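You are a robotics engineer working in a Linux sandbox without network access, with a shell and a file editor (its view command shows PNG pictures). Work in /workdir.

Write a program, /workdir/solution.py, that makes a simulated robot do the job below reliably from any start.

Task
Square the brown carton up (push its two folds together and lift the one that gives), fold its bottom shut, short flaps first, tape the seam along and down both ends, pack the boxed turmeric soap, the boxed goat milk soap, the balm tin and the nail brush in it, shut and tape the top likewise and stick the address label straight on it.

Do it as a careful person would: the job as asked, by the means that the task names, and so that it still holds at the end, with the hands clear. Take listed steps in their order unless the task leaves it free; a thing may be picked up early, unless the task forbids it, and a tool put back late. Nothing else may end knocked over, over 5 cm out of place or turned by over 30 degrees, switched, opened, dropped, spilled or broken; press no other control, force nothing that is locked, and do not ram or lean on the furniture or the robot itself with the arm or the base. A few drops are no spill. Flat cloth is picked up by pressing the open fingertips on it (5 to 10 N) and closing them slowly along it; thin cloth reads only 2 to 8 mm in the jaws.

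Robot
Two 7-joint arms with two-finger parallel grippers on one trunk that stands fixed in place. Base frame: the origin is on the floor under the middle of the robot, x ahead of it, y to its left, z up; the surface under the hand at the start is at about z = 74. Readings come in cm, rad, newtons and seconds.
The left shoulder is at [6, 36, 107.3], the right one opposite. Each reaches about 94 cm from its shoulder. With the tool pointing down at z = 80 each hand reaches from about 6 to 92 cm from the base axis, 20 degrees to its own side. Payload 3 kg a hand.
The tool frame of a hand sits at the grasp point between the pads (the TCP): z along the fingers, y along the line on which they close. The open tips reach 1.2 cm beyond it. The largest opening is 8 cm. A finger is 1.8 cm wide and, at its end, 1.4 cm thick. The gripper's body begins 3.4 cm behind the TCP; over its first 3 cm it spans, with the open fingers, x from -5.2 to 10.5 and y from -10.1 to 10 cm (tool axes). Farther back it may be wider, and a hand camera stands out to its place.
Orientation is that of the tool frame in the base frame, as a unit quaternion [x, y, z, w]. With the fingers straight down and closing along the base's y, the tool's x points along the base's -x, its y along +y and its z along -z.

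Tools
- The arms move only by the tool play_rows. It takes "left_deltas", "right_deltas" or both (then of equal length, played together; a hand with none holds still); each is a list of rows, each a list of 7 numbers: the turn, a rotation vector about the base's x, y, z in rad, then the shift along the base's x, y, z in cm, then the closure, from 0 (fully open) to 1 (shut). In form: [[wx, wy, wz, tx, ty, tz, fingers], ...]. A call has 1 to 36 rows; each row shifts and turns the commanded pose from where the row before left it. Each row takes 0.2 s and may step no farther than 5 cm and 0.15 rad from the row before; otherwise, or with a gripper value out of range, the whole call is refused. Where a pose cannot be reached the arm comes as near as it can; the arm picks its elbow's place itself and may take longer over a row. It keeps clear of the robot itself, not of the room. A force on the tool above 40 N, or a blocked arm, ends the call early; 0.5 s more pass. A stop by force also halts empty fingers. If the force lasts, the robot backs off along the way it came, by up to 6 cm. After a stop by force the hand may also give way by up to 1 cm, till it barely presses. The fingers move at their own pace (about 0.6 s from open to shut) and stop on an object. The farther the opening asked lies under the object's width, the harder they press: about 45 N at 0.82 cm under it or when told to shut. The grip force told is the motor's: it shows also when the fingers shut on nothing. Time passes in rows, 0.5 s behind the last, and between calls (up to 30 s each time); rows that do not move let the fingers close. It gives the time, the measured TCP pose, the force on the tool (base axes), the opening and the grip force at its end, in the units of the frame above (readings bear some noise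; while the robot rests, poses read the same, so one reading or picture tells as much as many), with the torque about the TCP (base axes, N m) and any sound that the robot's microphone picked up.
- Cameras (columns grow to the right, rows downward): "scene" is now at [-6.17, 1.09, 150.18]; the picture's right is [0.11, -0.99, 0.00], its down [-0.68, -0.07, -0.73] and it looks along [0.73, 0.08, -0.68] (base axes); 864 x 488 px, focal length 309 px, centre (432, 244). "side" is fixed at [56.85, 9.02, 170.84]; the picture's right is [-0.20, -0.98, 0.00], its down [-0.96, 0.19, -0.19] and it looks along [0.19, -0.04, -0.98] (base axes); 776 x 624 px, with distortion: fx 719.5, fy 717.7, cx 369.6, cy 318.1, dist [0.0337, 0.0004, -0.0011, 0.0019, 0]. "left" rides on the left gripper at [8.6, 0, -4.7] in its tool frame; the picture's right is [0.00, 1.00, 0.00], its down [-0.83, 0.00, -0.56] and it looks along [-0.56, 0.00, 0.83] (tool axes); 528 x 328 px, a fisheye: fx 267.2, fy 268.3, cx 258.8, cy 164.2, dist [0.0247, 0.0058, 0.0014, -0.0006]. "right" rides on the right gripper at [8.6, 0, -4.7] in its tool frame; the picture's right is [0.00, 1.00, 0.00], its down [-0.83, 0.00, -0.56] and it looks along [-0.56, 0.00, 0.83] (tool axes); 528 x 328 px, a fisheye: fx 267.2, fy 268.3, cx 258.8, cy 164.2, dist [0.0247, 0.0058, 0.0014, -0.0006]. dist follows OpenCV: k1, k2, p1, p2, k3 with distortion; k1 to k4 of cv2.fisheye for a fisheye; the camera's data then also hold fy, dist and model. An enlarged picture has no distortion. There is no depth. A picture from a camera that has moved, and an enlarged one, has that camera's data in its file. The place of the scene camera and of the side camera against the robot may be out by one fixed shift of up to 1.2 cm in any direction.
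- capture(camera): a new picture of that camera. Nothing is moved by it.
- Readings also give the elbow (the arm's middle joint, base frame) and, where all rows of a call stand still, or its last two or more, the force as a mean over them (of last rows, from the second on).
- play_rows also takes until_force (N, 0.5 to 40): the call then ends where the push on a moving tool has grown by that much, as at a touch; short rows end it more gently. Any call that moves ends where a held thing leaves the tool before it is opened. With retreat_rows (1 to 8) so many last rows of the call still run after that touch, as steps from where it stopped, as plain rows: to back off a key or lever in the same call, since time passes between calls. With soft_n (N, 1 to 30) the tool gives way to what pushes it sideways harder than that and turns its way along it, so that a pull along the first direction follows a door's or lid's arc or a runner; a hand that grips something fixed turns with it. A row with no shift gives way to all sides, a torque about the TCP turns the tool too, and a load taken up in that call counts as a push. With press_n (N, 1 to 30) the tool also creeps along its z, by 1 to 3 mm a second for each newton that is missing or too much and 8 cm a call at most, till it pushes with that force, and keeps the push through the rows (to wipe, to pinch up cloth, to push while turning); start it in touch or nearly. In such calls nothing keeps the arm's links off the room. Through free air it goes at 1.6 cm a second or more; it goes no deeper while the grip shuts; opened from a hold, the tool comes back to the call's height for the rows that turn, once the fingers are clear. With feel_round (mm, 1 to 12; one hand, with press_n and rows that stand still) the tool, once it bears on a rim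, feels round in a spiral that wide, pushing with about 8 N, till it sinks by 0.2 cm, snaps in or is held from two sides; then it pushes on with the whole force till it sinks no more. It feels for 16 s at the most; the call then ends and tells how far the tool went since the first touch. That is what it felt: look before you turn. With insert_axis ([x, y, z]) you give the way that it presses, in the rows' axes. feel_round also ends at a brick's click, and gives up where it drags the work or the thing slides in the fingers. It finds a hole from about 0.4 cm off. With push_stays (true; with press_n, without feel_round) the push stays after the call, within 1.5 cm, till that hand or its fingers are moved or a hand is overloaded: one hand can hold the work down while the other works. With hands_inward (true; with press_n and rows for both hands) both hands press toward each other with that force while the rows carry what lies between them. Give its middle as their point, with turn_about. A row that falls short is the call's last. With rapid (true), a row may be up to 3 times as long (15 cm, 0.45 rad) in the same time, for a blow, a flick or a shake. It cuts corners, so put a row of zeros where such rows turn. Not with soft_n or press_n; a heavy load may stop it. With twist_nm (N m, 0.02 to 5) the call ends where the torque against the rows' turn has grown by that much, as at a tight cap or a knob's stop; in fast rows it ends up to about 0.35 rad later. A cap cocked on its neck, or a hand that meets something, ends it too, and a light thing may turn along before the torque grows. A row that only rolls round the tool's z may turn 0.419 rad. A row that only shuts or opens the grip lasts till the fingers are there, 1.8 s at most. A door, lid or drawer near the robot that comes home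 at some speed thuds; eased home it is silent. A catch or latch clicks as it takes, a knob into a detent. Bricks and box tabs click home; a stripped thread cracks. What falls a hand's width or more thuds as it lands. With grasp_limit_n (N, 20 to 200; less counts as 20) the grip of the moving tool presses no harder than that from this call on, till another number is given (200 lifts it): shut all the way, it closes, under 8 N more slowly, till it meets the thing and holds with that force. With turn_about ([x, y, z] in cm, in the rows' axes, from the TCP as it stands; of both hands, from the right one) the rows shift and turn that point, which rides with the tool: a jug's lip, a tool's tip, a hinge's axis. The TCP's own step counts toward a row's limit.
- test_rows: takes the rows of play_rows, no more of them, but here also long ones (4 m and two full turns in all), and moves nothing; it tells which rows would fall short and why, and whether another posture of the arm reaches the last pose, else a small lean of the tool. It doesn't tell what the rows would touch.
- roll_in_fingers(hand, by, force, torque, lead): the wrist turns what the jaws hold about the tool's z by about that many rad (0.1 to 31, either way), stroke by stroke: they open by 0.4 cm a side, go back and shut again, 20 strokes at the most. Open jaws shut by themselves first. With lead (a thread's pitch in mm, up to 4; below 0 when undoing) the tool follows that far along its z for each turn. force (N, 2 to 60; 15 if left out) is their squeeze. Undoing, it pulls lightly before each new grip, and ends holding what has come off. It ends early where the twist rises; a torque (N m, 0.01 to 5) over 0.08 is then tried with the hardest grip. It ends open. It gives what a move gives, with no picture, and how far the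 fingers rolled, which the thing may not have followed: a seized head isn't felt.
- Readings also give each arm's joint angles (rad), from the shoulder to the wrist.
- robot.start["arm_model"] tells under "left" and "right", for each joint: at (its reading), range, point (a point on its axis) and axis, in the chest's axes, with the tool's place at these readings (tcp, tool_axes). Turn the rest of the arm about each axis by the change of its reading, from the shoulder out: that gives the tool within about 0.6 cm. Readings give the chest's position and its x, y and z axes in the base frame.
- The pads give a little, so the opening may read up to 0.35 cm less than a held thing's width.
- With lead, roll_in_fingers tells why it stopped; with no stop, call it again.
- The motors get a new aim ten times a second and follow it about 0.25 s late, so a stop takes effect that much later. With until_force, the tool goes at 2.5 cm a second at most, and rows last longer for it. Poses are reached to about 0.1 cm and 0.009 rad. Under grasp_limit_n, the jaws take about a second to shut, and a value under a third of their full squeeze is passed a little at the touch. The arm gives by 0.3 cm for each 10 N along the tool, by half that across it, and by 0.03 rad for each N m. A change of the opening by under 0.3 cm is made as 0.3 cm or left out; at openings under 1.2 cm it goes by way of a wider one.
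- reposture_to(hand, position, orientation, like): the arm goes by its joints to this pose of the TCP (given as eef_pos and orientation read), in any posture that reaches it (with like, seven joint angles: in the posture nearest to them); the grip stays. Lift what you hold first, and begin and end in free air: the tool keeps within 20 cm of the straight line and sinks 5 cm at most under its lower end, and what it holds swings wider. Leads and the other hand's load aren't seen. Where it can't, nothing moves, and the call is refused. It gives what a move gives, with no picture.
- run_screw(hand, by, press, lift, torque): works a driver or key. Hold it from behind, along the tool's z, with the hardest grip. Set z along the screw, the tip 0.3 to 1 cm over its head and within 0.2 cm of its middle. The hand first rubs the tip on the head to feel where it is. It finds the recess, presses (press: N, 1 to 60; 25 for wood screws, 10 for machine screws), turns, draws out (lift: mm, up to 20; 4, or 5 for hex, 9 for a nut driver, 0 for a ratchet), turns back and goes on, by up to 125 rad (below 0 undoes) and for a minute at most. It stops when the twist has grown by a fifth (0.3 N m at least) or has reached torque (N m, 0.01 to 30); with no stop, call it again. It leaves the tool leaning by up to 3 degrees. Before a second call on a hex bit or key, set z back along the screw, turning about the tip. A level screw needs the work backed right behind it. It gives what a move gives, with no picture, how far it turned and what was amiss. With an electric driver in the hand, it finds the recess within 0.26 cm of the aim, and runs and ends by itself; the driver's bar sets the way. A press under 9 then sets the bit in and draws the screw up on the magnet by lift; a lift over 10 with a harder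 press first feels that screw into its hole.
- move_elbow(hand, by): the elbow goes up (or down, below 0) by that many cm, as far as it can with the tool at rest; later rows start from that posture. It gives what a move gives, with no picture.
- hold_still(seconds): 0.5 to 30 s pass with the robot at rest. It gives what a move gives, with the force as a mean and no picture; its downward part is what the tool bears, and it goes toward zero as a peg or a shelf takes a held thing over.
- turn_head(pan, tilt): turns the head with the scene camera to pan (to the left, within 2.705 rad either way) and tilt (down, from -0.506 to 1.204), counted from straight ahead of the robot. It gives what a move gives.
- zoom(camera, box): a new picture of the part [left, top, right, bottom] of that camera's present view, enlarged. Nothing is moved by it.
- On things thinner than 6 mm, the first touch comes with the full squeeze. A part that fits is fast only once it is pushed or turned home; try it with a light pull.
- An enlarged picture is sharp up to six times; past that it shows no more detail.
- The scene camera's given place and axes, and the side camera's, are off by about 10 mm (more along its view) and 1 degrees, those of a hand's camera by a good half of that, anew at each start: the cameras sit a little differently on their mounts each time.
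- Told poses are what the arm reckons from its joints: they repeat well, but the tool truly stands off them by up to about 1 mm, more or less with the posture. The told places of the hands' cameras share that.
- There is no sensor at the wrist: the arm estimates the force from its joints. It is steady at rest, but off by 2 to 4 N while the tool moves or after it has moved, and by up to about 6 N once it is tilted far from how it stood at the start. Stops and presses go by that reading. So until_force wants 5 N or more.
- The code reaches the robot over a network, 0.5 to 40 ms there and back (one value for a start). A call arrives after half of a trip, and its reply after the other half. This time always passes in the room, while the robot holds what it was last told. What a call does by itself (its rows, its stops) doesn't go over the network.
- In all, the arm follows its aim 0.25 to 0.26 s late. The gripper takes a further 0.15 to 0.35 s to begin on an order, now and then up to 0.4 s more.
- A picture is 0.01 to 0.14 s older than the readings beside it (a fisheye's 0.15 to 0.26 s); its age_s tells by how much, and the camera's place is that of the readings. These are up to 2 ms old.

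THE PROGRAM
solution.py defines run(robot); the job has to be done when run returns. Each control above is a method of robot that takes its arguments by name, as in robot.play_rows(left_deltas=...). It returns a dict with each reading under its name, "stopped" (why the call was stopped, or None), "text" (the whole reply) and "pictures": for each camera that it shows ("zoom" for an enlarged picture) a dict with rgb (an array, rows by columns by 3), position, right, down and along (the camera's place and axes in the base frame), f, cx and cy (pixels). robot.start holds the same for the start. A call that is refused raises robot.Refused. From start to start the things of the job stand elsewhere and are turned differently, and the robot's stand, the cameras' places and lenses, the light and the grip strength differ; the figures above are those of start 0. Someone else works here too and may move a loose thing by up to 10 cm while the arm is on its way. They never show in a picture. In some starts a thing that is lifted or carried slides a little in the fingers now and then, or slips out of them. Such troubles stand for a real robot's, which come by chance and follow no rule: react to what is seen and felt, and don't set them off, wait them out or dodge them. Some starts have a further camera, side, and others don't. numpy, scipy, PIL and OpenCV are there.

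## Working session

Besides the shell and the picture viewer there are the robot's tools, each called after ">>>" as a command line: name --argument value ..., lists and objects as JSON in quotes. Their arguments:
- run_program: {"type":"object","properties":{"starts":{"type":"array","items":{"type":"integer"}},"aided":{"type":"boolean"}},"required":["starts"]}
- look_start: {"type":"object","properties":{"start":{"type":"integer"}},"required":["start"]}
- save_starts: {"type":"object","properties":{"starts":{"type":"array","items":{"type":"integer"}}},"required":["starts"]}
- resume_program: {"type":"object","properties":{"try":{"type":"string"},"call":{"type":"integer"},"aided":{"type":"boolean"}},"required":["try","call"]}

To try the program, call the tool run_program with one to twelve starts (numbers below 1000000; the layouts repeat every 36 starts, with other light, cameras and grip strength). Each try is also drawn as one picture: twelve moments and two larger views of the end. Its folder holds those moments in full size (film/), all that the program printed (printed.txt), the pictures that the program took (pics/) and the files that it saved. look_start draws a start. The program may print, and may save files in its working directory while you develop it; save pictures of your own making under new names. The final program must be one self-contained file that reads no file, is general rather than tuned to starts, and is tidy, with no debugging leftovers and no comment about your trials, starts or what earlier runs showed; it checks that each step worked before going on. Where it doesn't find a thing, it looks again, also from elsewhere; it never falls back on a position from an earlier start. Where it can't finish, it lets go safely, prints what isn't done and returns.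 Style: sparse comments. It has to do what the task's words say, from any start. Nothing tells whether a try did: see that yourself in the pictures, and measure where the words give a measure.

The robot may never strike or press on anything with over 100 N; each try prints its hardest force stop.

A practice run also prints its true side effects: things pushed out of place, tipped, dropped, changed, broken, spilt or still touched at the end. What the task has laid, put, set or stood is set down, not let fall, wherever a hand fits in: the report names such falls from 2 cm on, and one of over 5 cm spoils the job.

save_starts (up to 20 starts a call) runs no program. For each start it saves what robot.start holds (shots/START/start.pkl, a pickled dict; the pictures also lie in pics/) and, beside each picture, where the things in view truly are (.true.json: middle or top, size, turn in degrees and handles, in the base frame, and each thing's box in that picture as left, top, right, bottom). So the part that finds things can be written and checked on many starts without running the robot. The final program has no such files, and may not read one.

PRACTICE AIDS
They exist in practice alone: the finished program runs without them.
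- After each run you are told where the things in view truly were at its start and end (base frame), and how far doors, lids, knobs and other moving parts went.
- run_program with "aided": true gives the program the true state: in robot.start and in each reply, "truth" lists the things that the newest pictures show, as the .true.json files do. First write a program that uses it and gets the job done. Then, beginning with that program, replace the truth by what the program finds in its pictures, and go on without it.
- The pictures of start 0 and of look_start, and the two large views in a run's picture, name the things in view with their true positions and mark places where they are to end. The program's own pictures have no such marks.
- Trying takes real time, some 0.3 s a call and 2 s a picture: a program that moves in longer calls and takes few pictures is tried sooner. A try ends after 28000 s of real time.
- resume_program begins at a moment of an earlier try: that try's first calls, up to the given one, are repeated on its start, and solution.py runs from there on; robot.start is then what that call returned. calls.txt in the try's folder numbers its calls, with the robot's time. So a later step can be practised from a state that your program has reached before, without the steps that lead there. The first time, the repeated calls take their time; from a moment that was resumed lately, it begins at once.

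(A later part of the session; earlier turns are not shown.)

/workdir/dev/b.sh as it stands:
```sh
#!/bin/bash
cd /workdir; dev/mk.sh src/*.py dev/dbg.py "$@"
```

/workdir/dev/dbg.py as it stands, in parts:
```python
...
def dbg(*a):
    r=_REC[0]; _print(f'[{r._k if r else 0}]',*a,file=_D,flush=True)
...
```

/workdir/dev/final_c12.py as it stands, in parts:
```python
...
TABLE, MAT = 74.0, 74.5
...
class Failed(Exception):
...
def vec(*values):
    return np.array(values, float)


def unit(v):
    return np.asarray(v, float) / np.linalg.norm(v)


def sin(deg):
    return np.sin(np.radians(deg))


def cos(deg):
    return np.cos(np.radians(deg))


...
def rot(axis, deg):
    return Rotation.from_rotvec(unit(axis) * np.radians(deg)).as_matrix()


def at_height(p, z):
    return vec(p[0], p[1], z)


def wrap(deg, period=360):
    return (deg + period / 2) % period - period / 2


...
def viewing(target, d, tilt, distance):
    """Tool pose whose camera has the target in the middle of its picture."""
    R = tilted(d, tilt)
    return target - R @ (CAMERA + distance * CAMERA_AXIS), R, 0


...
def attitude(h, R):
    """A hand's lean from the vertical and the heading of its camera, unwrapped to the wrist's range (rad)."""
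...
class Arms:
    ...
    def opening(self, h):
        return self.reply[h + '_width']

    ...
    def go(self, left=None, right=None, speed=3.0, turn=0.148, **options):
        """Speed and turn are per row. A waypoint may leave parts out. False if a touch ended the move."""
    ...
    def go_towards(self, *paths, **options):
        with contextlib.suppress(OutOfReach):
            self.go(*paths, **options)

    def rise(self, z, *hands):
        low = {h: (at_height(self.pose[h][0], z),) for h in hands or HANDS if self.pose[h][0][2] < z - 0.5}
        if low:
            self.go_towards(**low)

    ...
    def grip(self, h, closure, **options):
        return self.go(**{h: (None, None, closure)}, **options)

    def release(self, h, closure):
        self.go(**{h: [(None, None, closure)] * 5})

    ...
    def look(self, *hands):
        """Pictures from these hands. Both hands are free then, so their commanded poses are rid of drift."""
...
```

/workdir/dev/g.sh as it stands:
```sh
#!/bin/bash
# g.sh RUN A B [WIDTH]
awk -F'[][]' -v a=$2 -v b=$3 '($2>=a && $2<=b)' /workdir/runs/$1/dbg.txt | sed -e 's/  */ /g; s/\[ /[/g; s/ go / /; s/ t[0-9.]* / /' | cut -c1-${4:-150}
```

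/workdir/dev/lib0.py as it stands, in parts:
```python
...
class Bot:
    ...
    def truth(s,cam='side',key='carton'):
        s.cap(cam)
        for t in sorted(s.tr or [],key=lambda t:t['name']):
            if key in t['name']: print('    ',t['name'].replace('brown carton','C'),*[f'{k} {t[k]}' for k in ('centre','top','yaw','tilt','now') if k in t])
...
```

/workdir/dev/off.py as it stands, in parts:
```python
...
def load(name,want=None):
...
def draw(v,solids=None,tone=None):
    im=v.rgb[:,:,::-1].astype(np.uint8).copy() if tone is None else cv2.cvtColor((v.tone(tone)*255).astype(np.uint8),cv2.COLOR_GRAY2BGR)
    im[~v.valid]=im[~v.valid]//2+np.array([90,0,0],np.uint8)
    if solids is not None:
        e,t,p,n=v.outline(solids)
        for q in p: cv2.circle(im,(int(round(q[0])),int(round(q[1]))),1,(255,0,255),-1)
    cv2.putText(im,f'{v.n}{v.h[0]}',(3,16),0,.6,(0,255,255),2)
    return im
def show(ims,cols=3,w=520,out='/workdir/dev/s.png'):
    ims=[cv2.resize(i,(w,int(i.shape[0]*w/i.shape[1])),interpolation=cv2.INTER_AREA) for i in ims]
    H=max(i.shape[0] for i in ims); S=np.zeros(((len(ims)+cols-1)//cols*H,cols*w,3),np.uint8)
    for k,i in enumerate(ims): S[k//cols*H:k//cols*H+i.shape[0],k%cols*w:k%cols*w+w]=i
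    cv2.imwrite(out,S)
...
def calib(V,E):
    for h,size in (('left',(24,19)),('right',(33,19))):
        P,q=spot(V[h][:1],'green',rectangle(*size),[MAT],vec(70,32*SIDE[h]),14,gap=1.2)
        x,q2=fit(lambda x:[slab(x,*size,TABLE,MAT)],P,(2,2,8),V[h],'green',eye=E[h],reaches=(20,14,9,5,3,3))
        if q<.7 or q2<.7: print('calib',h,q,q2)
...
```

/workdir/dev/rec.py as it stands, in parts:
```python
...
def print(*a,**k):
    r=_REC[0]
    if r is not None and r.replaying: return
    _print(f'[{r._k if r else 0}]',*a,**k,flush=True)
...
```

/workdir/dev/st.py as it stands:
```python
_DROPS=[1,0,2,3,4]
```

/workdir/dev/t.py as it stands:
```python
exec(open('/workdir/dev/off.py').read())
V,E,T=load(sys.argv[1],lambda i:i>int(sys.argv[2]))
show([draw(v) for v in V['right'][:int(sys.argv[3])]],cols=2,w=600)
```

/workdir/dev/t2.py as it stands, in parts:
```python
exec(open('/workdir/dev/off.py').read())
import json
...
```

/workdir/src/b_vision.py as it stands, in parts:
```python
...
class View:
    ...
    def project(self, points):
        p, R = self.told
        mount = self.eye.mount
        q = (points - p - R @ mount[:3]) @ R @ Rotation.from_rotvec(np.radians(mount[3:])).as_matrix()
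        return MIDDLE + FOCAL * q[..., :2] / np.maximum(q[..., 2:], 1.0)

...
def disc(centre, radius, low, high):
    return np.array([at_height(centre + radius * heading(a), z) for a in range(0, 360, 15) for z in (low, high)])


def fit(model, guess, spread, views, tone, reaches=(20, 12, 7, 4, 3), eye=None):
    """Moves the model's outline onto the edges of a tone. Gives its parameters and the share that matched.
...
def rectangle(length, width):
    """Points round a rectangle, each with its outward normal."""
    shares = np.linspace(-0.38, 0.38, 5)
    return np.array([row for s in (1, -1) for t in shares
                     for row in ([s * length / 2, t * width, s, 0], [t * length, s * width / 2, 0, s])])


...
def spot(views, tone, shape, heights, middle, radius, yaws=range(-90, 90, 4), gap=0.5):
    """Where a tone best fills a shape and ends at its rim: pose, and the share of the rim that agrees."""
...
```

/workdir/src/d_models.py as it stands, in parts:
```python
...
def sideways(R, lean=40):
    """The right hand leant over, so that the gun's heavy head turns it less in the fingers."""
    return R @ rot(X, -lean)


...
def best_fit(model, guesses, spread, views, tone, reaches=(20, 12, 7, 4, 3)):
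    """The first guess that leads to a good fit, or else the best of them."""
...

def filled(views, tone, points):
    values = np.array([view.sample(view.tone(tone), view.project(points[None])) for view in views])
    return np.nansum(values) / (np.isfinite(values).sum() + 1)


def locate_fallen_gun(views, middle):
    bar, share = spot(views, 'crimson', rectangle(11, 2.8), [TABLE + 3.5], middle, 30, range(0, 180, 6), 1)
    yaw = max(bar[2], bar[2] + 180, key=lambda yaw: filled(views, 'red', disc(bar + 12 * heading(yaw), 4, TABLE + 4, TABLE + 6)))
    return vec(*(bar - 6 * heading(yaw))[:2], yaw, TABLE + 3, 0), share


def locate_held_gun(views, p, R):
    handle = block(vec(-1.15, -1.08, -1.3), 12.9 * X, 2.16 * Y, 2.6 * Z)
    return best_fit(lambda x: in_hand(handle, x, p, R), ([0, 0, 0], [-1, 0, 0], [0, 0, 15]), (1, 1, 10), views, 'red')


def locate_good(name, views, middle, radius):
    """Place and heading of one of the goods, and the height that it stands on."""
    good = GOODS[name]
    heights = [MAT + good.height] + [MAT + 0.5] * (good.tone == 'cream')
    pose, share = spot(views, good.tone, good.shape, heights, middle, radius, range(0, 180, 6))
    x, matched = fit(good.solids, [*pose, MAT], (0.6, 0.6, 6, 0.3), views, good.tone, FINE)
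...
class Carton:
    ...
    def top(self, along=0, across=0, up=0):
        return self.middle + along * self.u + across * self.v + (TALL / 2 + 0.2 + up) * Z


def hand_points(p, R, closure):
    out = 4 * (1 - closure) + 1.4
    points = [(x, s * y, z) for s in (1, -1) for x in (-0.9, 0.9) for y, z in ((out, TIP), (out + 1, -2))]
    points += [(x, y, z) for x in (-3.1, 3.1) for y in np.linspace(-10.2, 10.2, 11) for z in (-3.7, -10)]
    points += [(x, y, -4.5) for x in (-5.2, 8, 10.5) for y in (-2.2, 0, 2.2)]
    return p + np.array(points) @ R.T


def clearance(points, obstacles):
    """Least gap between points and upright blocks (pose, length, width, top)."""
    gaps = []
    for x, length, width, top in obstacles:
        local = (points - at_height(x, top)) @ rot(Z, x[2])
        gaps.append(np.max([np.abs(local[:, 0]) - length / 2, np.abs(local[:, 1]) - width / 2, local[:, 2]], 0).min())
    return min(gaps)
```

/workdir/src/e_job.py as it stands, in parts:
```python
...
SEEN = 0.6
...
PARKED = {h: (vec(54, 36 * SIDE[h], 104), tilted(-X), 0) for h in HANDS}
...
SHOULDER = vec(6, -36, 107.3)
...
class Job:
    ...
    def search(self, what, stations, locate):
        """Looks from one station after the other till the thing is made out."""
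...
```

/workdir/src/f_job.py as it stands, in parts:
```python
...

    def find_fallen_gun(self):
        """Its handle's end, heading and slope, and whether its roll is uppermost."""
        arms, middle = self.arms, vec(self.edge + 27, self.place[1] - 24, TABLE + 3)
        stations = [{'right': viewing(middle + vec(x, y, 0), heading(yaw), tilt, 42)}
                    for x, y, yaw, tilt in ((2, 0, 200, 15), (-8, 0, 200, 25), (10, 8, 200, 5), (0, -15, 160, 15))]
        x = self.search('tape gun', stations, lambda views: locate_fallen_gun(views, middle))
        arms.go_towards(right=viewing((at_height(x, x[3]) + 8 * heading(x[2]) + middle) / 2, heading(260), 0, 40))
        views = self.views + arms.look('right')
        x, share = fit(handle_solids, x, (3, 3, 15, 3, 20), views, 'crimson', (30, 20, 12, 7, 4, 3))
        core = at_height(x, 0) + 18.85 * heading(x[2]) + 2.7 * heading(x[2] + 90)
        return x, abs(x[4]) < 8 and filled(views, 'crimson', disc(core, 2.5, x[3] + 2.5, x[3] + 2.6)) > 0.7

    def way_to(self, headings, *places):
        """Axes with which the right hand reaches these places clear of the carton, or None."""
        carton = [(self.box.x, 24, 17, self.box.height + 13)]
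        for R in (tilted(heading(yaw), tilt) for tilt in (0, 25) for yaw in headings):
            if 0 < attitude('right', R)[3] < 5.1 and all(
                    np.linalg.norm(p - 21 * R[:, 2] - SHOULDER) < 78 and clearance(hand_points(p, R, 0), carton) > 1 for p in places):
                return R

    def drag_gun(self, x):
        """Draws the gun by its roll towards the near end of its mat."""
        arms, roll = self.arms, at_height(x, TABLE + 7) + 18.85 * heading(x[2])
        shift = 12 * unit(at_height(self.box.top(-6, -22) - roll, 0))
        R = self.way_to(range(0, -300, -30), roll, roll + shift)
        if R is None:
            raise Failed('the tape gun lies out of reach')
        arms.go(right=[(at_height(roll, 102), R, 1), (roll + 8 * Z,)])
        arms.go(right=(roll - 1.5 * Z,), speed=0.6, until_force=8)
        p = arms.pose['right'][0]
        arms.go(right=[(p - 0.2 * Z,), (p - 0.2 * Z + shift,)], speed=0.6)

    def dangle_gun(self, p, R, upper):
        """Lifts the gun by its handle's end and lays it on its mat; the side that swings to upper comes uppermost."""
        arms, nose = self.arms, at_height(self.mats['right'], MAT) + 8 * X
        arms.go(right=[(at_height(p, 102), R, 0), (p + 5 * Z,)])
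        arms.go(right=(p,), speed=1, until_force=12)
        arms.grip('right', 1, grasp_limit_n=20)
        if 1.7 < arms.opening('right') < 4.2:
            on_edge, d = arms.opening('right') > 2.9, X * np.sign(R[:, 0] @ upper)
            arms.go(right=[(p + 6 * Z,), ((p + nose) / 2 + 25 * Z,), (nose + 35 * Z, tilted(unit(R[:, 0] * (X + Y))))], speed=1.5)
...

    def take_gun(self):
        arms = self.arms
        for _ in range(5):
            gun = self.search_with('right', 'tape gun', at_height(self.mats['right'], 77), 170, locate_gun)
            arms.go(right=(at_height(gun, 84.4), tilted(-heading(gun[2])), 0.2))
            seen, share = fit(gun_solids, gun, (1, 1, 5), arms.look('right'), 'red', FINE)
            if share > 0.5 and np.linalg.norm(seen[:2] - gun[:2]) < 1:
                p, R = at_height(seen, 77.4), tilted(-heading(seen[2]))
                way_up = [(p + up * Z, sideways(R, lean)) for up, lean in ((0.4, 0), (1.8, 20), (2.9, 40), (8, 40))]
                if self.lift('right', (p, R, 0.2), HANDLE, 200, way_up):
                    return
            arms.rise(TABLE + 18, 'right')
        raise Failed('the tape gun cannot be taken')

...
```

View /workdir/dev/s.png

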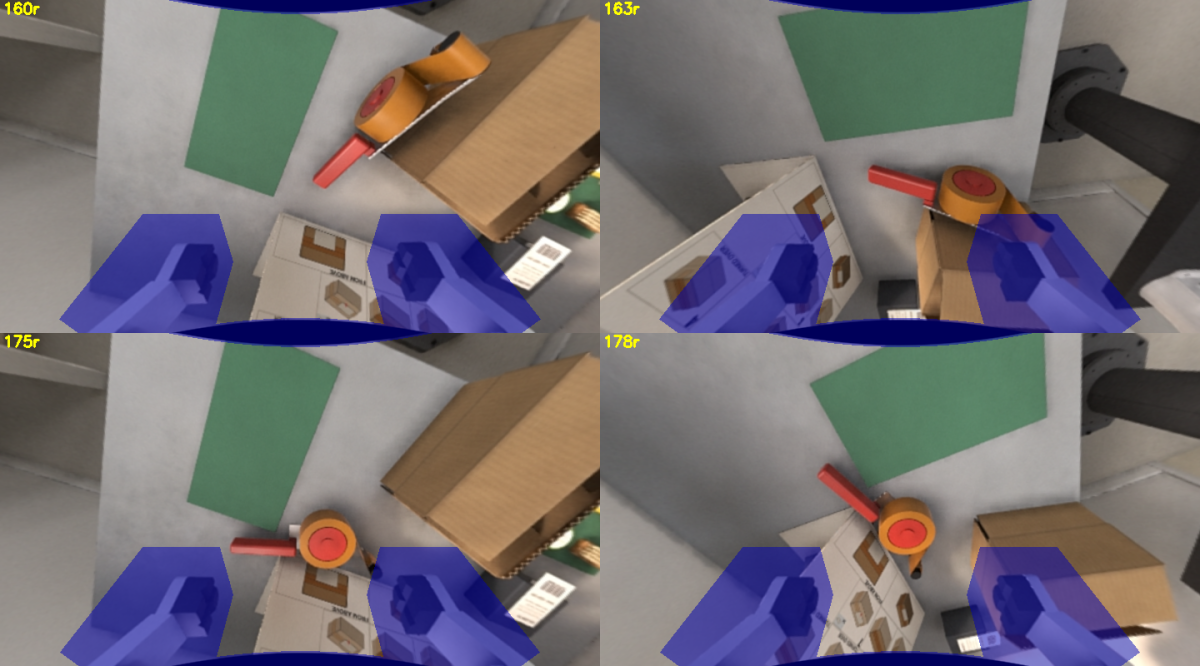

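```bash
cd /workdir; python3 - <<'E'
p='src/f_job.py'; s=open(p).read()
a=s.index('    def find_fallen_gun(self):'); b=s.index('    def take_gun(self):')
s=s[:a]+'''    def find_fallen_gun(self):
        """Its handle's pose, and whether it lies roll up (1), roll down (-1) or on edge (0)."""
        arms, middle = self.arms, vec(self.edge + 27, self.place[1] - 24, TABLE + 3)
        stations = [{'right': viewing(middle + vec(x, y, 0), heading(180), tilt, 42)}
                    for x, y, tilt in ((4, 0, 12), (-8, 0, 25), (10, 8, 5), (0, -15, 15))]
        x = self.search('tape gun', stations, lambda views: locate_fallen_gun(views, middle))
        arms.go_towards(right=viewing(at_height(x, x[3]) + 12 * heading(x[2]) + 4 * Y, heading(245), 0, 40))
        views = self.views + arms.look('right')
        x, _ = fit(handle_solids, x, (3, 3, 15, 3, 20), views, 'crimson', (30, 20, 12, 7, 4, 3))
        if abs(x[4]) > 9:
            return x, 0
        return x, 1 if filled(views, 'crimson', disc(roll_of(x, 1), 2.5, 79.4, 79.5)) > 0.7 else -1

    def way_to(self, headings, tilts, *places):
        """Axes with which the right hand reaches these places clear of the carton, or None."""
        carton = [(self.box.x, 24, 17, self.box.height + 13)]
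        for R in (tilted(heading(yaw), tilt) for tilt in tilts for yaw in headings):
            if 0 < attitude('right', R)[3] < 5.1 and all(
                    np.linalg.norm(p - 21 * R[:, 2] - SHOULDER) < 78.6 and clearance(hand_points(p, R, 0), carton) > 1 for p in places):
                return R

    def drag_gun(self, roll):
        """Draws the gun by its roll towards the near end of its mat."""
        arms, way = self.arms, unit(at_height(self.box.top(-6, -24) - roll, 0))
        p = at_height(roll + 2.5 * way, TABLE + 7)
        R = self.way_to(range(-20, -300, -30), (0, 20, 35), p, p + 12 * way)
        if R is None:
            raise Failed('the tape gun lies out of reach')
        arms.go(right=[(at_height(p + 5 * way, 100), R, 1), (p + 6 * Z,)])
        arms.go(right=(p - 1.5 * Z,), speed=0.6, until_force=8)
        p = arms.pose['right'][0] - 0.3 * Z
        arms.go(right=[(p,), (p + 12 * way,)], speed=0.6)

    def dangle_gun(self, p, R, upper):
        """Lifts the gun by its handle's end and lays it on its mat; the side that swings to upper comes uppermost."""
        arms, nose = self.arms, at_height(self.mats['right'], MAT) + 8 * X
        arms.go(right=[(at_height(p - 3 * X, 100), R, 0), (p + 5 * Z,)])
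        arms.go(right=(p,), speed=1)
        arms.grip('right', 1, grasp_limit_n=20)
        if 1.7 < arms.opening('right') < 4.2:
            on_edge, d = arms.opening('right') > 2.9, X * np.sign(R[:, 0] @ upper)
            arms.go(right=[(p + 6 * Z,), ((p + nose) / 2 + 25 * Z,), (nose + 34 * Z, tilted(unit(R[:, 0] * (X + Y))))], speed=1.5)
            arms.go(right=(None, rot(Y, -20) @ tilted(d)), turn=0.1)
            path = [(nose + 29 * (Z * cos(a) - X * sin(a)) + 2.9 * sin(a) * Z, rot(Y, a / 4.5 - 20) @ tilted(d)) for a in range(10, 91, 10)]
            if on_edge:
                path[-1] = path[-1][0] + 3 * Z, sideways(tilted(d), 45)
            arms.go(right=[(nose + 31 * Z - X,), *path], speed=1.2)
        arms.release('right', 0)

    def recover_gun(self):
        """Gets a gun that has slipped out back onto its mat, the roll uppermost."""
        for _ in range(8):
            x, side = self.find_fallen_gun()
            ahead = heading(x[2])
            p = at_height(x, max(x[3] + 2.5 * sin(x[4]), TABLE + 2) + 0.3) + 2.5 * ahead
            if side == 1 and abs(wrap(x[2])) < 45 and np.linalg.norm((p + 14 * ahead - self.mats['right'])[:2]) < 12:
                return
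            R = self.way_to((x[2] + 180, x[2]), (0, 18), p)
            if R is None:
                self.drag_gun(roll_of(x, side))
            else:
                self.dangle_gun(p, R, ahead * (side or 1))
            self.arms.rise(100, 'right')
        raise Failed('the tape gun cannot be brought back to its mat')

'''+s[b:]
open(p,'w').write(s)
p='src/d_models.py'; s=open(p).read()
s=s.replace('''def filled(''','''def roll_of(x, side):
    return at_height(x, 0) + 18.85 * heading(x[2]) + 2.7 * side * heading(x[2] + 90)


def filled(''')
open(p,'w').write(s)
E
dev/b.sh dev/st.py dev/drop.py @095_start151 157
```

```text
(no output)
```

>>> resume_program --try "095_start151" --call 157 --aided true

```text
start 151: the program ran to its end; ended at 388 s after 65 calls; force stops 2, the hardest at 40 N; side effects: order gun on the floor; picture: runs/098_start151/film.png
truly, at the start (base frame, cm): brown carton middle [68.8, -0.1, 74.2], turned -81.0 degrees; boxed turmeric soap middle [62.3, 24.5, 75.8], turned -90.0 degrees; brown carton inside top [64.7, -0.7, 81.8], turned -81.0 degrees; boxed goat milk soap middle [62.9, 36.5, 75.8], turned -86.0 degrees; balm tin middle [72.2, 23.5, 75.8], turned -93.0 degrees; nail brush middle [73.3, 35.5, 75.9], turned -99.0 degrees; address label middle [84.9, 23.3, 81.5], turned -97.0 degrees; brown carton left bottom flap middle [60.2, 2.2, 74.8], turned to 0.0 degrees (shut 90.0, open 0.0); brown carton front bottom flap middle [60.3, -1.4, 74.2], turned to 0.0 degrees (shut 90.0, open 0.0); brown carton back bottom flap middle [62.6, -16.2, 75.1], turned to 0.0 degrees (shut 90.0, open 0.0); brown carton left wall middle [68.3, 3.4, 74.8], turned to 2.0 degrees (shut 90.0, open 0.0); goods mat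 middle [67.8, 30.2, 74.2], turned -93.0 degrees; brown carton back wall middle [71.1, -14.9, 75.1], turned to 178.0 degrees (shut 90.0, open 0.0); brown carton left top flap middle [76.5, 4.7, 74.8], turned to 0.0 degrees (shut 90.0, open 0.0); brown carton front top flap middle [77.4, 1.2, 74.2], turned to 0.0 degrees (shut 90.0, open 0.0); brown carton back top flap middle [79.7, -13.6, 75.1], turned to 0.0 degrees (shut 90.0, open 0.0)
truly, at the end (base frame, cm): brown carton middle [68.5, 3.2, 86.4], turned 163.0 degrees; boxed turmeric soap middle [62.3, 24.5, 75.8], turned -90.0 degrees; brown carton inside top [66.3, -4.2, 90.6], turned 163.0 degrees; boxed goat milk soap middle [62.9, 36.5, 75.8], turned -86.0 degrees; balm tin middle [72.2, 23.5, 75.8], turned -93.0 degrees; nail brush middle [73.3, 35.5, 75.9], turned -99.0 degrees; address label middle [84.9, 23.3, 81.5], turned -97.0 degrees; brown carton front bottom flap middle [67.7, 0.3, 93.6], turned to 51.4 degrees (shut 90.0, open 0.0); brown carton back bottom flap middle [64.8, -8.7, 93.6], turned to 50.5 degrees (shut 90.0, open 0.0); brown carton right bottom flap middle [59.2, -2.1, 90.7], turned to 92.5 degrees (shut 90.0, open 0.0); brown carton left bottom flap middle [73.3, -6.2, 90.6], turned to 93.5 degrees (shut 90.0, open 0.0); brown carton left wall middle [77.0, -7.4, 86.4], turned to 89.3 degrees (shut 90.0, open 0.0); brown carton right wall middle [55.5, -1.0, 86.4], turned to 89.3 degrees (shut 90.0, open 0.0); brown carton back wall middle [64.0, -11.5, 86.4], turned to 90.7 degrees (shut 90.0, open 0.0); brown carton front top flap middle [68.5, 3.1, 77.8], turned to 0.9 degrees (shut 90.0, open 0.0); tape mat middle [75.0, -39.6, 74.2], turned -92.0 degrees
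truly, parts that move: brown carton left bottom flap turns from 90 (shut) to 0 (open) degrees: 0 at the start, 0 to 93.5 on the way, 93.5 at the end; brown carton front bottom flap turns from 90 (shut) to 0 (open) degrees: 0 at the start, 0 to 51.4 on the way, 51.4 at the end; brown carton back bottom flap turns from 90 (shut) to 0 (open) degrees: 0 at the start, 0 to 50.5 on the way, 50.5 at the end; brown carton left wall turns from 90 (shut) to 0 (open) degrees: 2 at the start, 2 to 89.3 on the way, 89.3 at the end; brown carton back wall turns from 90 (shut) to 0 (open) degrees: 178 at the start, 90.7 to 178 on the way, 90.7 at the end; brown carton left top flap turns from 90 (shut) to 0 (open) degrees: 0 at the start, 0 to 0 on the way, 0 at the end; brown carton front top flap turns from 90 (shut) to 0 (open) degrees: 0 at the start, 0 to 0.9 on the way, 0.9 at the end; brown carton back top flap turns from 90 (shut) to 0 (open) degrees: 0 at the start, 0 to 0.9 on the way, 0.9 at the end
```

```bash
cd /workdir; dev/g.sh 098_start151 158 195 190 | grep -v -E "find_fallen" | cut -c1-190; ls runs/098_start151/film
```

```text
[163] FALLEN [84.85 -23.04 164.18 75.53 19.67] 0 H [79.19 -21.44 77.63] | TRUE H[79.8 -21.5 77.2] C-H[-9. 2.3 1.7] yaw 166.0 tilt 90
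[164] dangle_gun:1160 r [82.5 -22.34 81.77] F[-1 0 0] w7.99 M[-0.1 -0. 0.2]
[165] dangle_gun:1161 r [82.43 -22.39 76.63] F[0 1 1] w7.99 M[-0.2 0.2 0.1]
[166] dangle_gun:1162 r [82.44 -22.4 76.65] F[1 1 1] w3.42 M[-0.2 0.2 0.1]
[167] dangle_gun:1165 r [83.06 -39.66 108.5 ] F[-1 0 -4] w3.4 M[-0.2 -0. 0.2]
[168] dangle_gun:1166 r [83.03 -39.74 108.44] F[-1 0 -4] w3.4 M[-0.1 0. 0.2]
[169] dangle_gun:1170 r [56.08 -39.72 88.64] F[-7 1 11] w3.4 M[-0.1 0.1 0.4]
[170] dangle_gun:1170 r [54.05 -39.71 80.52] F[0 -1 -1] w3.4 M[0. 0.2 0.3]
[171] dangle_gun:1171 r [54.02 -39.72 80.47] F[-3 1 -2] w7.99 M[-0. 0.1 0.3]
[172] recover_gun:1186 r [54.02 -39.68 100.04] F[-2 1 -2] w7.99 M[0.1 -0.1 0. ]
[178] FALLEN [59.73 -44.51 10.64 77.06 4.51] -1 H [65.85 -43.36 77.56] | TRUE H[55. -42.4 77.4] C-H[9.4 -1.4 0. ] yaw -19.0 tilt 0
[179] dangle_gun:1160 r [62.15 -44.14 82.47] F[0 0 1] w7.99 M[-0.1 0.1 0.1]
[180] dangle_gun:1161 r [62.14 -44.08 77.55] F[1 1 0] w7.99 M[-0.1 0.3 0.1]
[181] dangle_gun:1162 r [62.14 -44.13 77.54] F[0 -1 0] w2.59 M[0.1 0.2 0. ]
[182] dangle_gun:1165 r [83.05 -39.59 108.47] F[0 0 -4] w2.51 M[-0.1 0.2 0.1]
[183] dangle_gun:1166 r [83.16 -39.58 108.46] F[0 0 -4] w2.51 M[-0. -0.1 0.3]
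[184] dangle_gun:1170 r [56.23 -39.57 88.09] F[0 0 -4] w2.51 M[-0.2 -0.2 0.3]
[185] dangle_gun:1170 r [54.04 -39.63 77.42] F[0 1 -3] w2.49 M[-0.1 -0.1 0.3]
[186] dangle_gun:1171 r [54.05 -39.59 77.59] F[-2 1 2] w7.99 M[-0.1 -0. 0.1] >> stopped in row 1 (right hand): the force on the tool passed its limit at 40 N (the readings are from after the
[186] FAIL a hand met something in its way
[186] MISHAP a hand met something in its way ['recover_gun:1185', 'dangle_gun:1171', 'release:427'] stopped in row 1 (right hand): the force on the tool passed its limit at 40 N (the reading
[187] let_go:715 l [68.87 4.1 107.43] F[-1 1 1] w3.21 e28 >> heard: thud stopped in row 4 (right hand): the force on the tool passed its limit at 40 N (the readings are from after the stop);
[188] let_go:715 r [54.09 -39.62 77.61] F[1 1 0] w7.97
[189] let_go:716 r [54.04 -39.66 82.58] F[0 0 0] w7.97
[190] let_go:717 r [54.02 -39.59 108.44] F[0 0 -1] w7.97
00_249s.png
01_262s.png
02_262s.png
03_277s.png
04_293s.png
05_309s.png
06_309s.png
07_331s.png
08_350s.png
09_369s.png
10_369s.png
11_388s.png
```

```bash
cd /workdir; cat > dev/film.py <<'E'
import sys,glob,cv2,numpy as np
fs=sorted(glob.glob(f'/workdir/runs/{sys.argv[1]}/film/*.png')); idx=[int(i) for i in sys.argv[2].split(',')]
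box=[float(v) for v in sys.argv[3].split(',')] if len(sys.argv)>3 else [.35,.2,.85,.75]
ims=[]
for i in idx:
    im=cv2.imread(fs[i]); h,w=im.shape[:2]; im=im[int(box[1]*h):int(box[3]*h),int(box[0]*w):int(box[2]*w)]
    im=cv2.resize(im,(480,int(480*im.shape[0]/im.shape[1])),interpolation=cv2.INTER_CUBIC); cv2.putText(im,fs[i].split('/')[-1],(3,15),0,.5,(0,255,255),1); ims.append(im)
while len(ims)%3: ims.append(ims[0]*0)
cv2.imwrite('/workdir/dev/s.png',np.vstack([np.hstack(ims[i:i+3]) for i in range(0,len(ims),3)]))
E
python3 dev/t.py 098_start151 170 2; cp dev/s.png dev/s2.png; python3 dev/film.py 098_start151 1,3,4,5,6,7; grep -E "^(167|168|169|170|171|182|183|184|185|186) " runs/098_start151/calls.txt
```

```text
167 277.4 s play_rows
168 285.3 s play_rows
169 293.0 s play_rows
170 296.0 s play_rows
171 298.3 s play_rows
182 323.3 s play_rows
183 330.7 s play_rows
184 338.4 s play_rows
185 341.2 s play_rows
186 342.3 s play_rows
```

View /workdir/dev/s.png

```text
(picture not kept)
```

View /workdir/dev/s2.png

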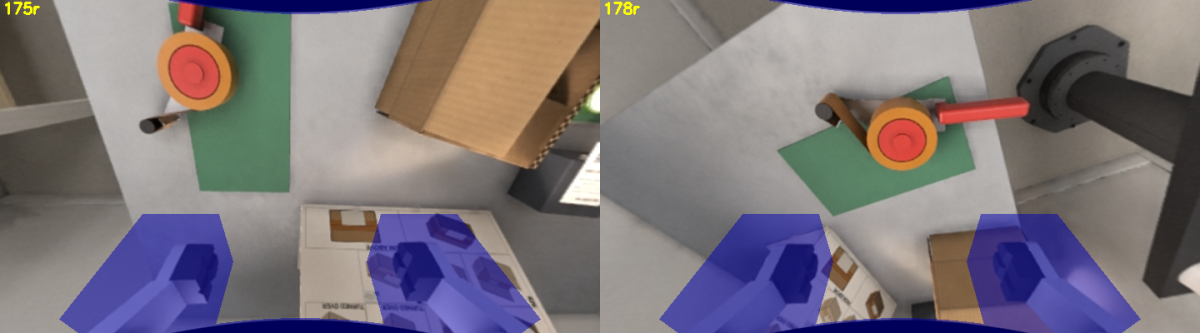

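```bash
cd /workdir; python3 - <<'E'
p='src/f_job.py'; s=open(p).read()
a=s.index('    def find_fallen_gun(self):'); b=s.index('    def way_to(')
s=s[:a]+'''    def find_fallen_gun(self):
        for ahead, aside in ((22, -23), (30, -16), (14, -33)):
            middle, views = vec(self.edge + ahead, self.place[1] + aside, TABLE + 3), []
            for yaw, tilt in ((265, 22), (245, -5)):
                self.arms.go_towards(PARKED['left'], viewing(middle, heading(yaw), tilt, 43))
                views += self.arms.look('right')
            x, share = locate_fallen_gun(views, middle)
            if share > SEEN:
                return x, side_up(views, x)
        raise Failed('the tape gun cannot be seen')

'''+s[b:]
open(p,'w').write(s)
p='src/d_models.py'; s=open(p).read()
a=s.index('def locate_fallen_gun('); b=s.index('def locate_held_gun(')
s=s[:a]+'''def locate_fallen_gun(views, middle):
    def guess(view):
        bar, _ = spot([view], 'crimson', rectangle(11, 2.8), [TABLE + 3.5], middle, 32, range(0, 180, 6), 1)
        yaw = max(bar[2], bar[2] + 180, key=lambda yaw: filled(views, 'red', disc(bar + 12 * heading(yaw), 4, TABLE + 4, TABLE + 6)))
        return vec(*(bar - 6 * heading(yaw))[:2], yaw, TABLE + 3, 0)
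    return best_fit(handle_solids, map(guess, views), (3, 3, 15, 3, 20), views, 'crimson', (30, 20, 12, 7, 4, 3))


def side_up(views, x):
    """Whether the gun lies roll up (1), roll down (-1) or on edge (0)."""
    if abs(x[4]) > 9:
        return 0
    return 1 if filled(views, 'crimson', disc(roll_of(x, 1), 2.5, x[3] + 2.5, x[3] + 2.6)) > 0.7 else -1


'''+s[b:]
open(p,'w').write(s)
E
cat >> dev/drop.py <<'E'
_lf=locate_fallen_gun
def locate_fallen_gun(v,m):
    x,q=_lf(v,m); dbg('LF',x,'%.2f'%q); return x,q
E
dev/b.sh dev/st.py dev/drop.py @095_start151 157
```

```text
(no output)
```

>>> resume_program --try "095_start151" --call 157 --aided true

```text
start 151: the program ran to its end; ended at 619 s after 216 calls; force stops 0; side effects: none; picture: runs/099_start151/film.png
truly, at the start (base frame, cm): brown carton middle [68.8, -0.1, 74.2], turned -81.0 degrees; boxed turmeric soap middle [62.3, 24.5, 75.8], turned -90.0 degrees; brown carton inside top [64.7, -0.7, 81.8], turned -81.0 degrees; boxed goat milk soap middle [62.9, 36.5, 75.8], turned -86.0 degrees; balm tin middle [72.2, 23.5, 75.8], turned -93.0 degrees; nail brush middle [73.3, 35.5, 75.9], turned -99.0 degrees; address label middle [84.9, 23.3, 81.5], turned -97.0 degrees; brown carton left bottom flap middle [60.2, 2.2, 74.8], turned to 0.0 degrees (shut 90.0, open 0.0); brown carton front bottom flap middle [60.3, -1.4, 74.2], turned to 0.0 degrees (shut 90.0, open 0.0); brown carton back bottom flap middle [62.6, -16.2, 75.1], turned to 0.0 degrees (shut 90.0, open 0.0); brown carton left wall middle [68.3, 3.4, 74.8], turned to 2.0 degrees (shut 90.0, open 0.0); goods mat middle [67.8, 30.2, 74.2], turned -93.0 degrees; brown carton back wall middle [71.1, -14.9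, 75.1], turned to 178.0 degrees (shut 90.0, open 0.0); brown carton left top flap middle [76.5, 4.7, 74.8], turned to 0.0 degrees (shut 90.0, open 0.0); brown carton front top flap middle [77.4, 1.2, 74.2], turned to 0.0 degrees (shut 90.0, open 0.0); brown carton back top flap middle [79.7, -13.6, 75.1], turned to 0.0 degrees (shut 90.0, open 0.0)
truly, at the end (base frame, cm): brown carton middle [68.5, 3.2, 86.4], turned 163.0 degrees; boxed turmeric soap middle [62.3, 24.5, 75.8], turned -90.0 degrees; brown carton inside top [66.3, -4.2, 90.6], turned 163.0 degrees; boxed goat milk soap middle [62.9, 36.5, 75.8], turned -86.0 degrees; balm tin middle [72.2, 23.5, 75.8], turned -93.0 degrees; nail brush middle [73.3, 35.5, 75.9], turned -99.0 degrees; address label middle [84.9, 23.3, 81.5], turned -97.0 degrees; goods mat middle [67.8, 30.2, 74.2], turned -93.0 degrees; tape mat middle [75.0, -39.7, 74.2], turned -92.0 degrees; brown carton back bottom flap middle [64.8, -8.7, 93.6], turned to 50.5 degrees (shut 90.0, open 0.0); brown carton back wall middle [64.0, -11.5, 86.4], turned to 90.7 degrees (shut 90.0, open 0.0); brown carton front bottom flap middle [67.7, 0.3, 93.6], turned to 51.4 degrees (shut 90.0, open 0.0); brown carton right bottom flap middle [59.2, -2.1, 90.7], turned to 92.5 degrees (shut 90.0, open 0.0); red tape gun middle [94.1, -30.2, 78.9], turned 134.0 degrees; brown carton left bottom flap middle [73.3, -6.2, 90.6], turned to 93.5 degrees (shut 90.0, open 0.0); brown carton right wall middle [55.5, -1.0, 86.4], turned to 89.3 degrees (shut 90.0, open 0.0)
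truly, parts that move: brown carton left bottom flap turns from 90 (shut) to 0 (open) degrees: 0 at the start, 0 to 93.5 on the way, 93.5 at the end; brown carton front bottom flap turns from 90 (shut) to 0 (open) degrees: 0 at the start, 0 to 51.4 on the way, 51.4 at the end; brown carton back bottom flap turns from 90 (shut) to 0 (open) degrees: 0 at the start, 0 to 50.5 on the way, 50.5 at the end; brown carton left wall turns from 90 (shut) to 0 (open) degrees: 2 at the start, 2 to 89.3 on the way, 89.3 at the end; brown carton back wall turns from 90 (shut) to 0 (open) degrees: 178 at the start, 90.7 to 178 on the way, 90.7 at the end; brown carton left top flap turns from 90 (shut) to 0 (open) degrees: 0 at the start, 0 to 0 on the way, 0 at the end; brown carton front top flap turns from 90 (shut) to 0 (open) degrees: 0 at the start, 0 to 0.9 on the way, 0.9 at the end; brown carton back top flap turns from 90 (shut) to 0 (open) degrees: 0 at the start, 0 to 0.9 on the way, 0.9 at the end
```

```bash
cd /workdir; grep -E "FALLEN|FAIL|RECOV|DROPPED|LF|drag_gun|stopped|thud|reach" runs/099_start151/dbg.txt | sed 's/  */ /g; s/\[ /[/g' | cut -c1-170 | head -70
```

```text
[157] DROPPED 1
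[169] LF [85.14 -23.2 162.59 75.73 15.78] 0.83
[169] FALLEN [85.14 -23.2 162.59 75.73 15.78] 0 H [79.4 -21.4 77.43] | TRUE H[79.8 -21.5 77.2] C-H[-9. 2.3 1.7] yaw 166.0 tilt 90
[188] LF [49.91 -37.72 335.17 77. -2.15] 0.53
[190] go find_fallen_gun:1137 t316.6 l [54.01 36.08 103.98] F[0 -1 -1] w7.97 e36 r [80.6 -26.46 110.58] F[1 -1 1] w7.99 M[0. 0.3 -0. ] >> right hand out of reach, approac
[195] LF [49.41 -37.71 331.29 76.6 -9. ] 0.61
[195] FALLEN [49.41 -37.71 331.29 76.6 -9. ] 1 H [54.82 -40.68 75.62] | TRUE H[55.3 -40.2 77.4] C-H[9.2 -2.3 0. ] yaw -24.0 tilt 0
[213] LF [53.24 -39.57 359.51 76.79 -1.28] 0.54
[215] go find_fallen_gun:1137 t370.6 l [54.06 35.97 104.12] F[-1 1 1] w7.97 e36 r [80.48 -26.48 110.56] F[0 0 1] w7.99 M[-0.1 0. 0.1] >> right hand out of reach, approach
[220] LF [52.55 -39.97 1.13 77.21 -5.81] 0.53
[228] LF [53.01 -39.34 -3.59 76.98 2.89] 0.72
[228] FALLEN [53.01 -39.34 -3.59 76.98 2.89] 1 H [59.24 -39.73 77.29] | TRUE H[58.5 -39.7 77.4] C-H[9.4 1.7 0. ] yaw 0.0 tilt 0
[228] RECOVERED 1
[240] DROPPED 0
[253] LF [102.86 -35.64 148.58 76.18 14.46] 0.65
[253] FALLEN [102.86 -35.64 148.58 76.18 14.46] 0 H [97.69 -32.49 77.74] | TRUE H[98.8 -33.1 77.2] C-H[-8.4 4.1 1.7] yaw 154.0 tilt 90
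[254] go drag_gun:1159 t427.2 r [84.32 -25.8 87.05] F[-2 0 0] w0.0 M[0. -0.1 0.1]
[255] go drag_gun:1160 t428.7 r [84.3 -25.83 86. ] F[0 0 -1] w0.0 M[0.1 0. 0.3] >> stopped in row 4 (right hand): the force on the tool changed by as much as was asked; t
[256] go drag_gun:1162 t434.2 r [72.31 -25.55 85.6 ] F[0 0 -1] w0.0 M[0.1 -0. 0.3]
[269] LF [101.04 -38.83 137.56 75.76 16.71] 0.77
[269] FALLEN [101.04 -38.83 137.56 75.76 16.71] 0 H [96.63 -34.79 77.56] | TRUE H[97.3 -35.4 77.2] C-H[-7.3 5.8 1.7] yaw 141.0 tilt 90
[270] go drag_gun:1159 t455.4 r [84.78 -26.04 87.08] F[-1 1 -1] w0.0 M[-0.1 0. 0. ]
[271] go drag_gun:1160 t456.8 r [84.75 -26.07 86.01] F[-1 -1 1] w0.0 M[-0.1 -0.1 0.2] >> stopped in row 4 (right hand): the force on the tool changed by as much as was as
[272] go drag_gun:1162 t461.5 r [72.81 -25.93 85.68] F[1 0 0] w0.0 M[-0. 0.1 0.3]
[285] LF [101.22 -38.96 137.44 75.43 19.19] 0.82
[285] FALLEN [101.22 -38.96 137.44 75.43 19.19] 0 H [96.87 -34.97 77.48] | TRUE H[97.3 -35.5 77.2] C-H[-7.1 6.1 1.7] yaw 140.0 tilt 90
[286] go drag_gun:1159 t484.1 r [84.95 -26.08 86.92] F[-1 0 -2] w0.0 M[0.2 -0.1 0.1]
[287] go drag_gun:1160 t485.5 r [85.04 -26.11 86.03] F[0 0 1] w0.0 M[-0.1 -0.1 0.1] >> stopped in row 4 (right hand): the force on the tool changed by as much as was aske
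[288] go drag_gun:1162 t490.2 r [72.98 -25.89 85.67] F[1 0 -2] w0.0 M[-0.1 0. 0.1]
[301] LF [101.6 -39.22 136.02 75.4 18.89] 0.83
[301] FALLEN [101.6 -39.22 136.02 75.4 18.89] 0 H [97.34 -35.11 77.42] | TRUE H[97.7 -35.6 77.2] C-H[-7. 6.2 1.7] yaw 138.0 tilt 90
[302] go drag_gun:1159 t511.5 r [85.54 -26.11 87.02] F[-1 2 -1] w0.0 M[-0.2 -0.1 0.1]
[303] go drag_gun:1160 t512.9 r [85.58 -26.12 86.03] F[-1 -1 1] w0.0 M[0.2 -0. 0.2] >> stopped in row 4 (right hand): the force on the tool changed by as much as was aske
[304] go drag_gun:1162 t517.6 r [73.54 -25.9 85.65] F[-2 1 -2] w0.0 M[0.2 -0.2 0.3]
[317] LF [102.53 -39.48 136.32 75.4 19.26] 0.82
[317] FALLEN [102.53 -39.48 136.32 75.4 19.26] 0 H [98.26 -35.4 77.46] | TRUE H[98.7 -35.9 77.2] C-H[-7. 6.2 1.7] yaw 139.0 tilt 90
[318] go drag_gun:1159 t536.3 r [86.45 -26.26 87.12] F[-2 0 4] w0.0 M[0. 0.1 0.2]
[319] go drag_gun:1160 t537.4 r [86.47 -26.27 86.94] F[-1 0 1] w0.0 M[0.2 -0. 0.2] >> stopped in row 3 (right hand): the force on the tool changed by as much as was asked
[320] go drag_gun:1162 t542.2 r [74.5 -25.94 86.75] F[1 0 0] w0.0 M[-0. 0.1 0.1]
[329] LF [102.25 -41.17 125.4 75.94 13.21] 0.72
[329] FALLEN [102.25 -41.17 125.4 75.94 13.21] 0 H [98.73 -36.21 77.37] | TRUE H[99.1 -37.1 77.2] C-H[-6.3 6.8 1.7] yaw 133.0 tilt 90
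[329] FAIL the tape gun lies out of reach
[329] MISHAP the tape gun lies out of reach ['recover_gun:1190', 'drag_gun:1158'] None
[341] LF [102.92 -41.21 130.85 75.09 19.87] 0.86
[341] FALLEN [102.92 -41.21 130.85 75.09 19.87] 0 H [99.07 -36.76 77.21] | TRUE H[99.1 -37.1 77.2] C-H[-6.3 6.8 1.7] yaw 133.0 tilt 90
[342] go drag_gun:1159 t573.9 r [88.17 -26.68 86.93] F[-3 0 -2] w0.0 M[0.2 -0.3 0.1]
[343] go drag_gun:1160 t575.3 r [88.18 -26.71 86.11] F[-2 -1 1] w0.0 M[-0. -0.1 0.4] >> stopped in row 4 (right hand): the force on the tool changed by as much as was ask
[344] go drag_gun:1162 t580.0 r [76.16 -26.28 85.75] F[-1 -1 -2] w0.0 M[-0. 0.2 0.2]
[357] LF [103.31 -40.9 125.24 76.54 10.41] 0.65
[357] FALLEN [103.31 -40.9 125.24 76.54 10.41] 0 H [99.77 -35.88 77.67] | TRUE H[100.6 -37. 77.2] C-H[-6.5 6.8 1.7] yaw 134.0 tilt 90
[357] FAIL the tape gun lies out of reach
[357] MISHAP the tape gun lies out of reach ['recover_gun:1190', 'drag_gun:1158'] None
[369] LF [103.62 -40.96 125.83 76.1 12.38] 0.66
[369] FALLEN [103.62 -40.96 125.83 76.1 12.38] 0 H [100.05 -36.01 77.44] | TRUE H[100.6 -37. 77.2] C-H[-6.5 6.8 1.7] yaw 134.0 tilt 90
[369] FAIL the tape gun lies out of reach
[369] MISHAP the tape gun lies out of reach ['recover_gun:1190', 'drag_gun:1158'] None
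```

```bash
cd /workdir; cat > dev/t.py <<'E'
exec(open('/workdir/dev/off.py').read())
V,E,T=load('099_start151',lambda i:i<41 or i>157)
calib({h:[v for v in V[h] if v.n<41] for h in V},E)
R=[v for v in V['right'] if v.n>157]
pairs=[]
for n in (169,188,195,213,220,228,253,269,329,357):
    k=[v.n for v in R].index(n); pairs.append(R[k-1:k+1])
def model(x):
    Rm=rot(Z,x[2])@rot(Y,-x[4])@rot(X,x[5])
    sec=[(s*y,t*z) for s in (1,-1) for t in (1,-1) for y,z in ((1.1,1.2),(.6,1.7))]
    return [at_height(x,x[3])+np.array([(a,y,z) for a in (0,12.9) for y,z in sec])@Rm.T]
ims=[]
for vs in pairs:
    t=[v.truth.get('red tape gun') for v in vs]; t=[a for a in t if a and 'handles' in a][-1]
    x0,_=locate_fallen_gun(vs,vec(75,-27))
    out=[fit(model,np.r_[x0[:3],z,s,r],(2,2,10,1,4,4),vs,'crimson',(12,7,4,3)) for z,s,r in ((77.1,0,0),(75.3,17,90))]
    x,q=max(out,key=lambda r:r[1])
    print(vs[1].n,x,['%.2f'%o[1] for o in out],model(x)[0].mean(0),'|',t['handles'][0],t['yaw'],t['tilt'])
    if vs[1].n in (169,213,253):
        for v in vs:
            c=v.project(model(x)[0]).mean(0).astype(int); im=draw(v,model(x)); a,b=np.clip(c[1]-60,0,280),np.clip(c[0]-90,0,540); ims.append(im[a:a+120,b:b+180])
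show(ims,cols=3,w=480)
E
python3 dev/t.py
```

```text
169 [ 85.19 -22.99 163.66  75.27  18.91  89.95] ['0.49', '0.88'] [ 79.33 -21.27  77.36] | [79.8, -21.5, 77.2] 166.0 90
188 [ 50.14 -37.83 335.43  77.41   0.3    0.85] ['0.88', '0.31'] [ 56.01 -40.52  77.45] | [55.3, -40.2, 77.4] -24.0 0
195 [ 49.47 -37.98 335.7   76.64   0.36   0.19] ['0.91', '0.37'] [ 55.35 -40.63  76.68] | [55.3, -40.2, 77.4] -24.0 0
213 [ 52.86 -39.7   -0.43  77.39   0.22  -0.24] ['0.95', '0.33'] [ 59.31 -39.75  77.41] | [58.5, -39.7, 77.4] 0.0 0
220 [ 52.56 -39.83   0.16  76.92   1.24  -1.25] ['0.78', '0.46'] [ 59.01 -39.81  77.06] | [58.5, -39.7, 77.4] 0.0 0
228 [ 52.88 -39.58  -0.97  77.27   0.75   1.05] ['0.98', '0.66'] [ 59.33 -39.69  77.36] | [58.5, -39.7, 77.4] 0.0 0
253 [103.57 -35.53 152.1   75.32  19.89  90.2 ] ['0.32', '0.85'] [ 98.21 -32.69  77.52] | [98.8, -33.1, 77.2] 154.0 90
269 [101.32 -38.85 138.48  75.43  18.85  90.16] ['0.42', '0.85'] [ 96.75 -34.8   77.51] | [97.3, -35.4, 77.2] 141.0 90
329 [102.69 -41.08 130.03  75.44  18.61  90.24] ['0.44', '0.87'] [ 98.76 -36.4   77.49] | [99.1, -37.1, 77.2] 133.0 90
357 [104.14 -40.88 130.8   75.45  18.72  90.28] ['0.43', '0.85'] [100.15 -36.26  77.52] | [100.6, -37.0, 77.2] 134.0 90
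```

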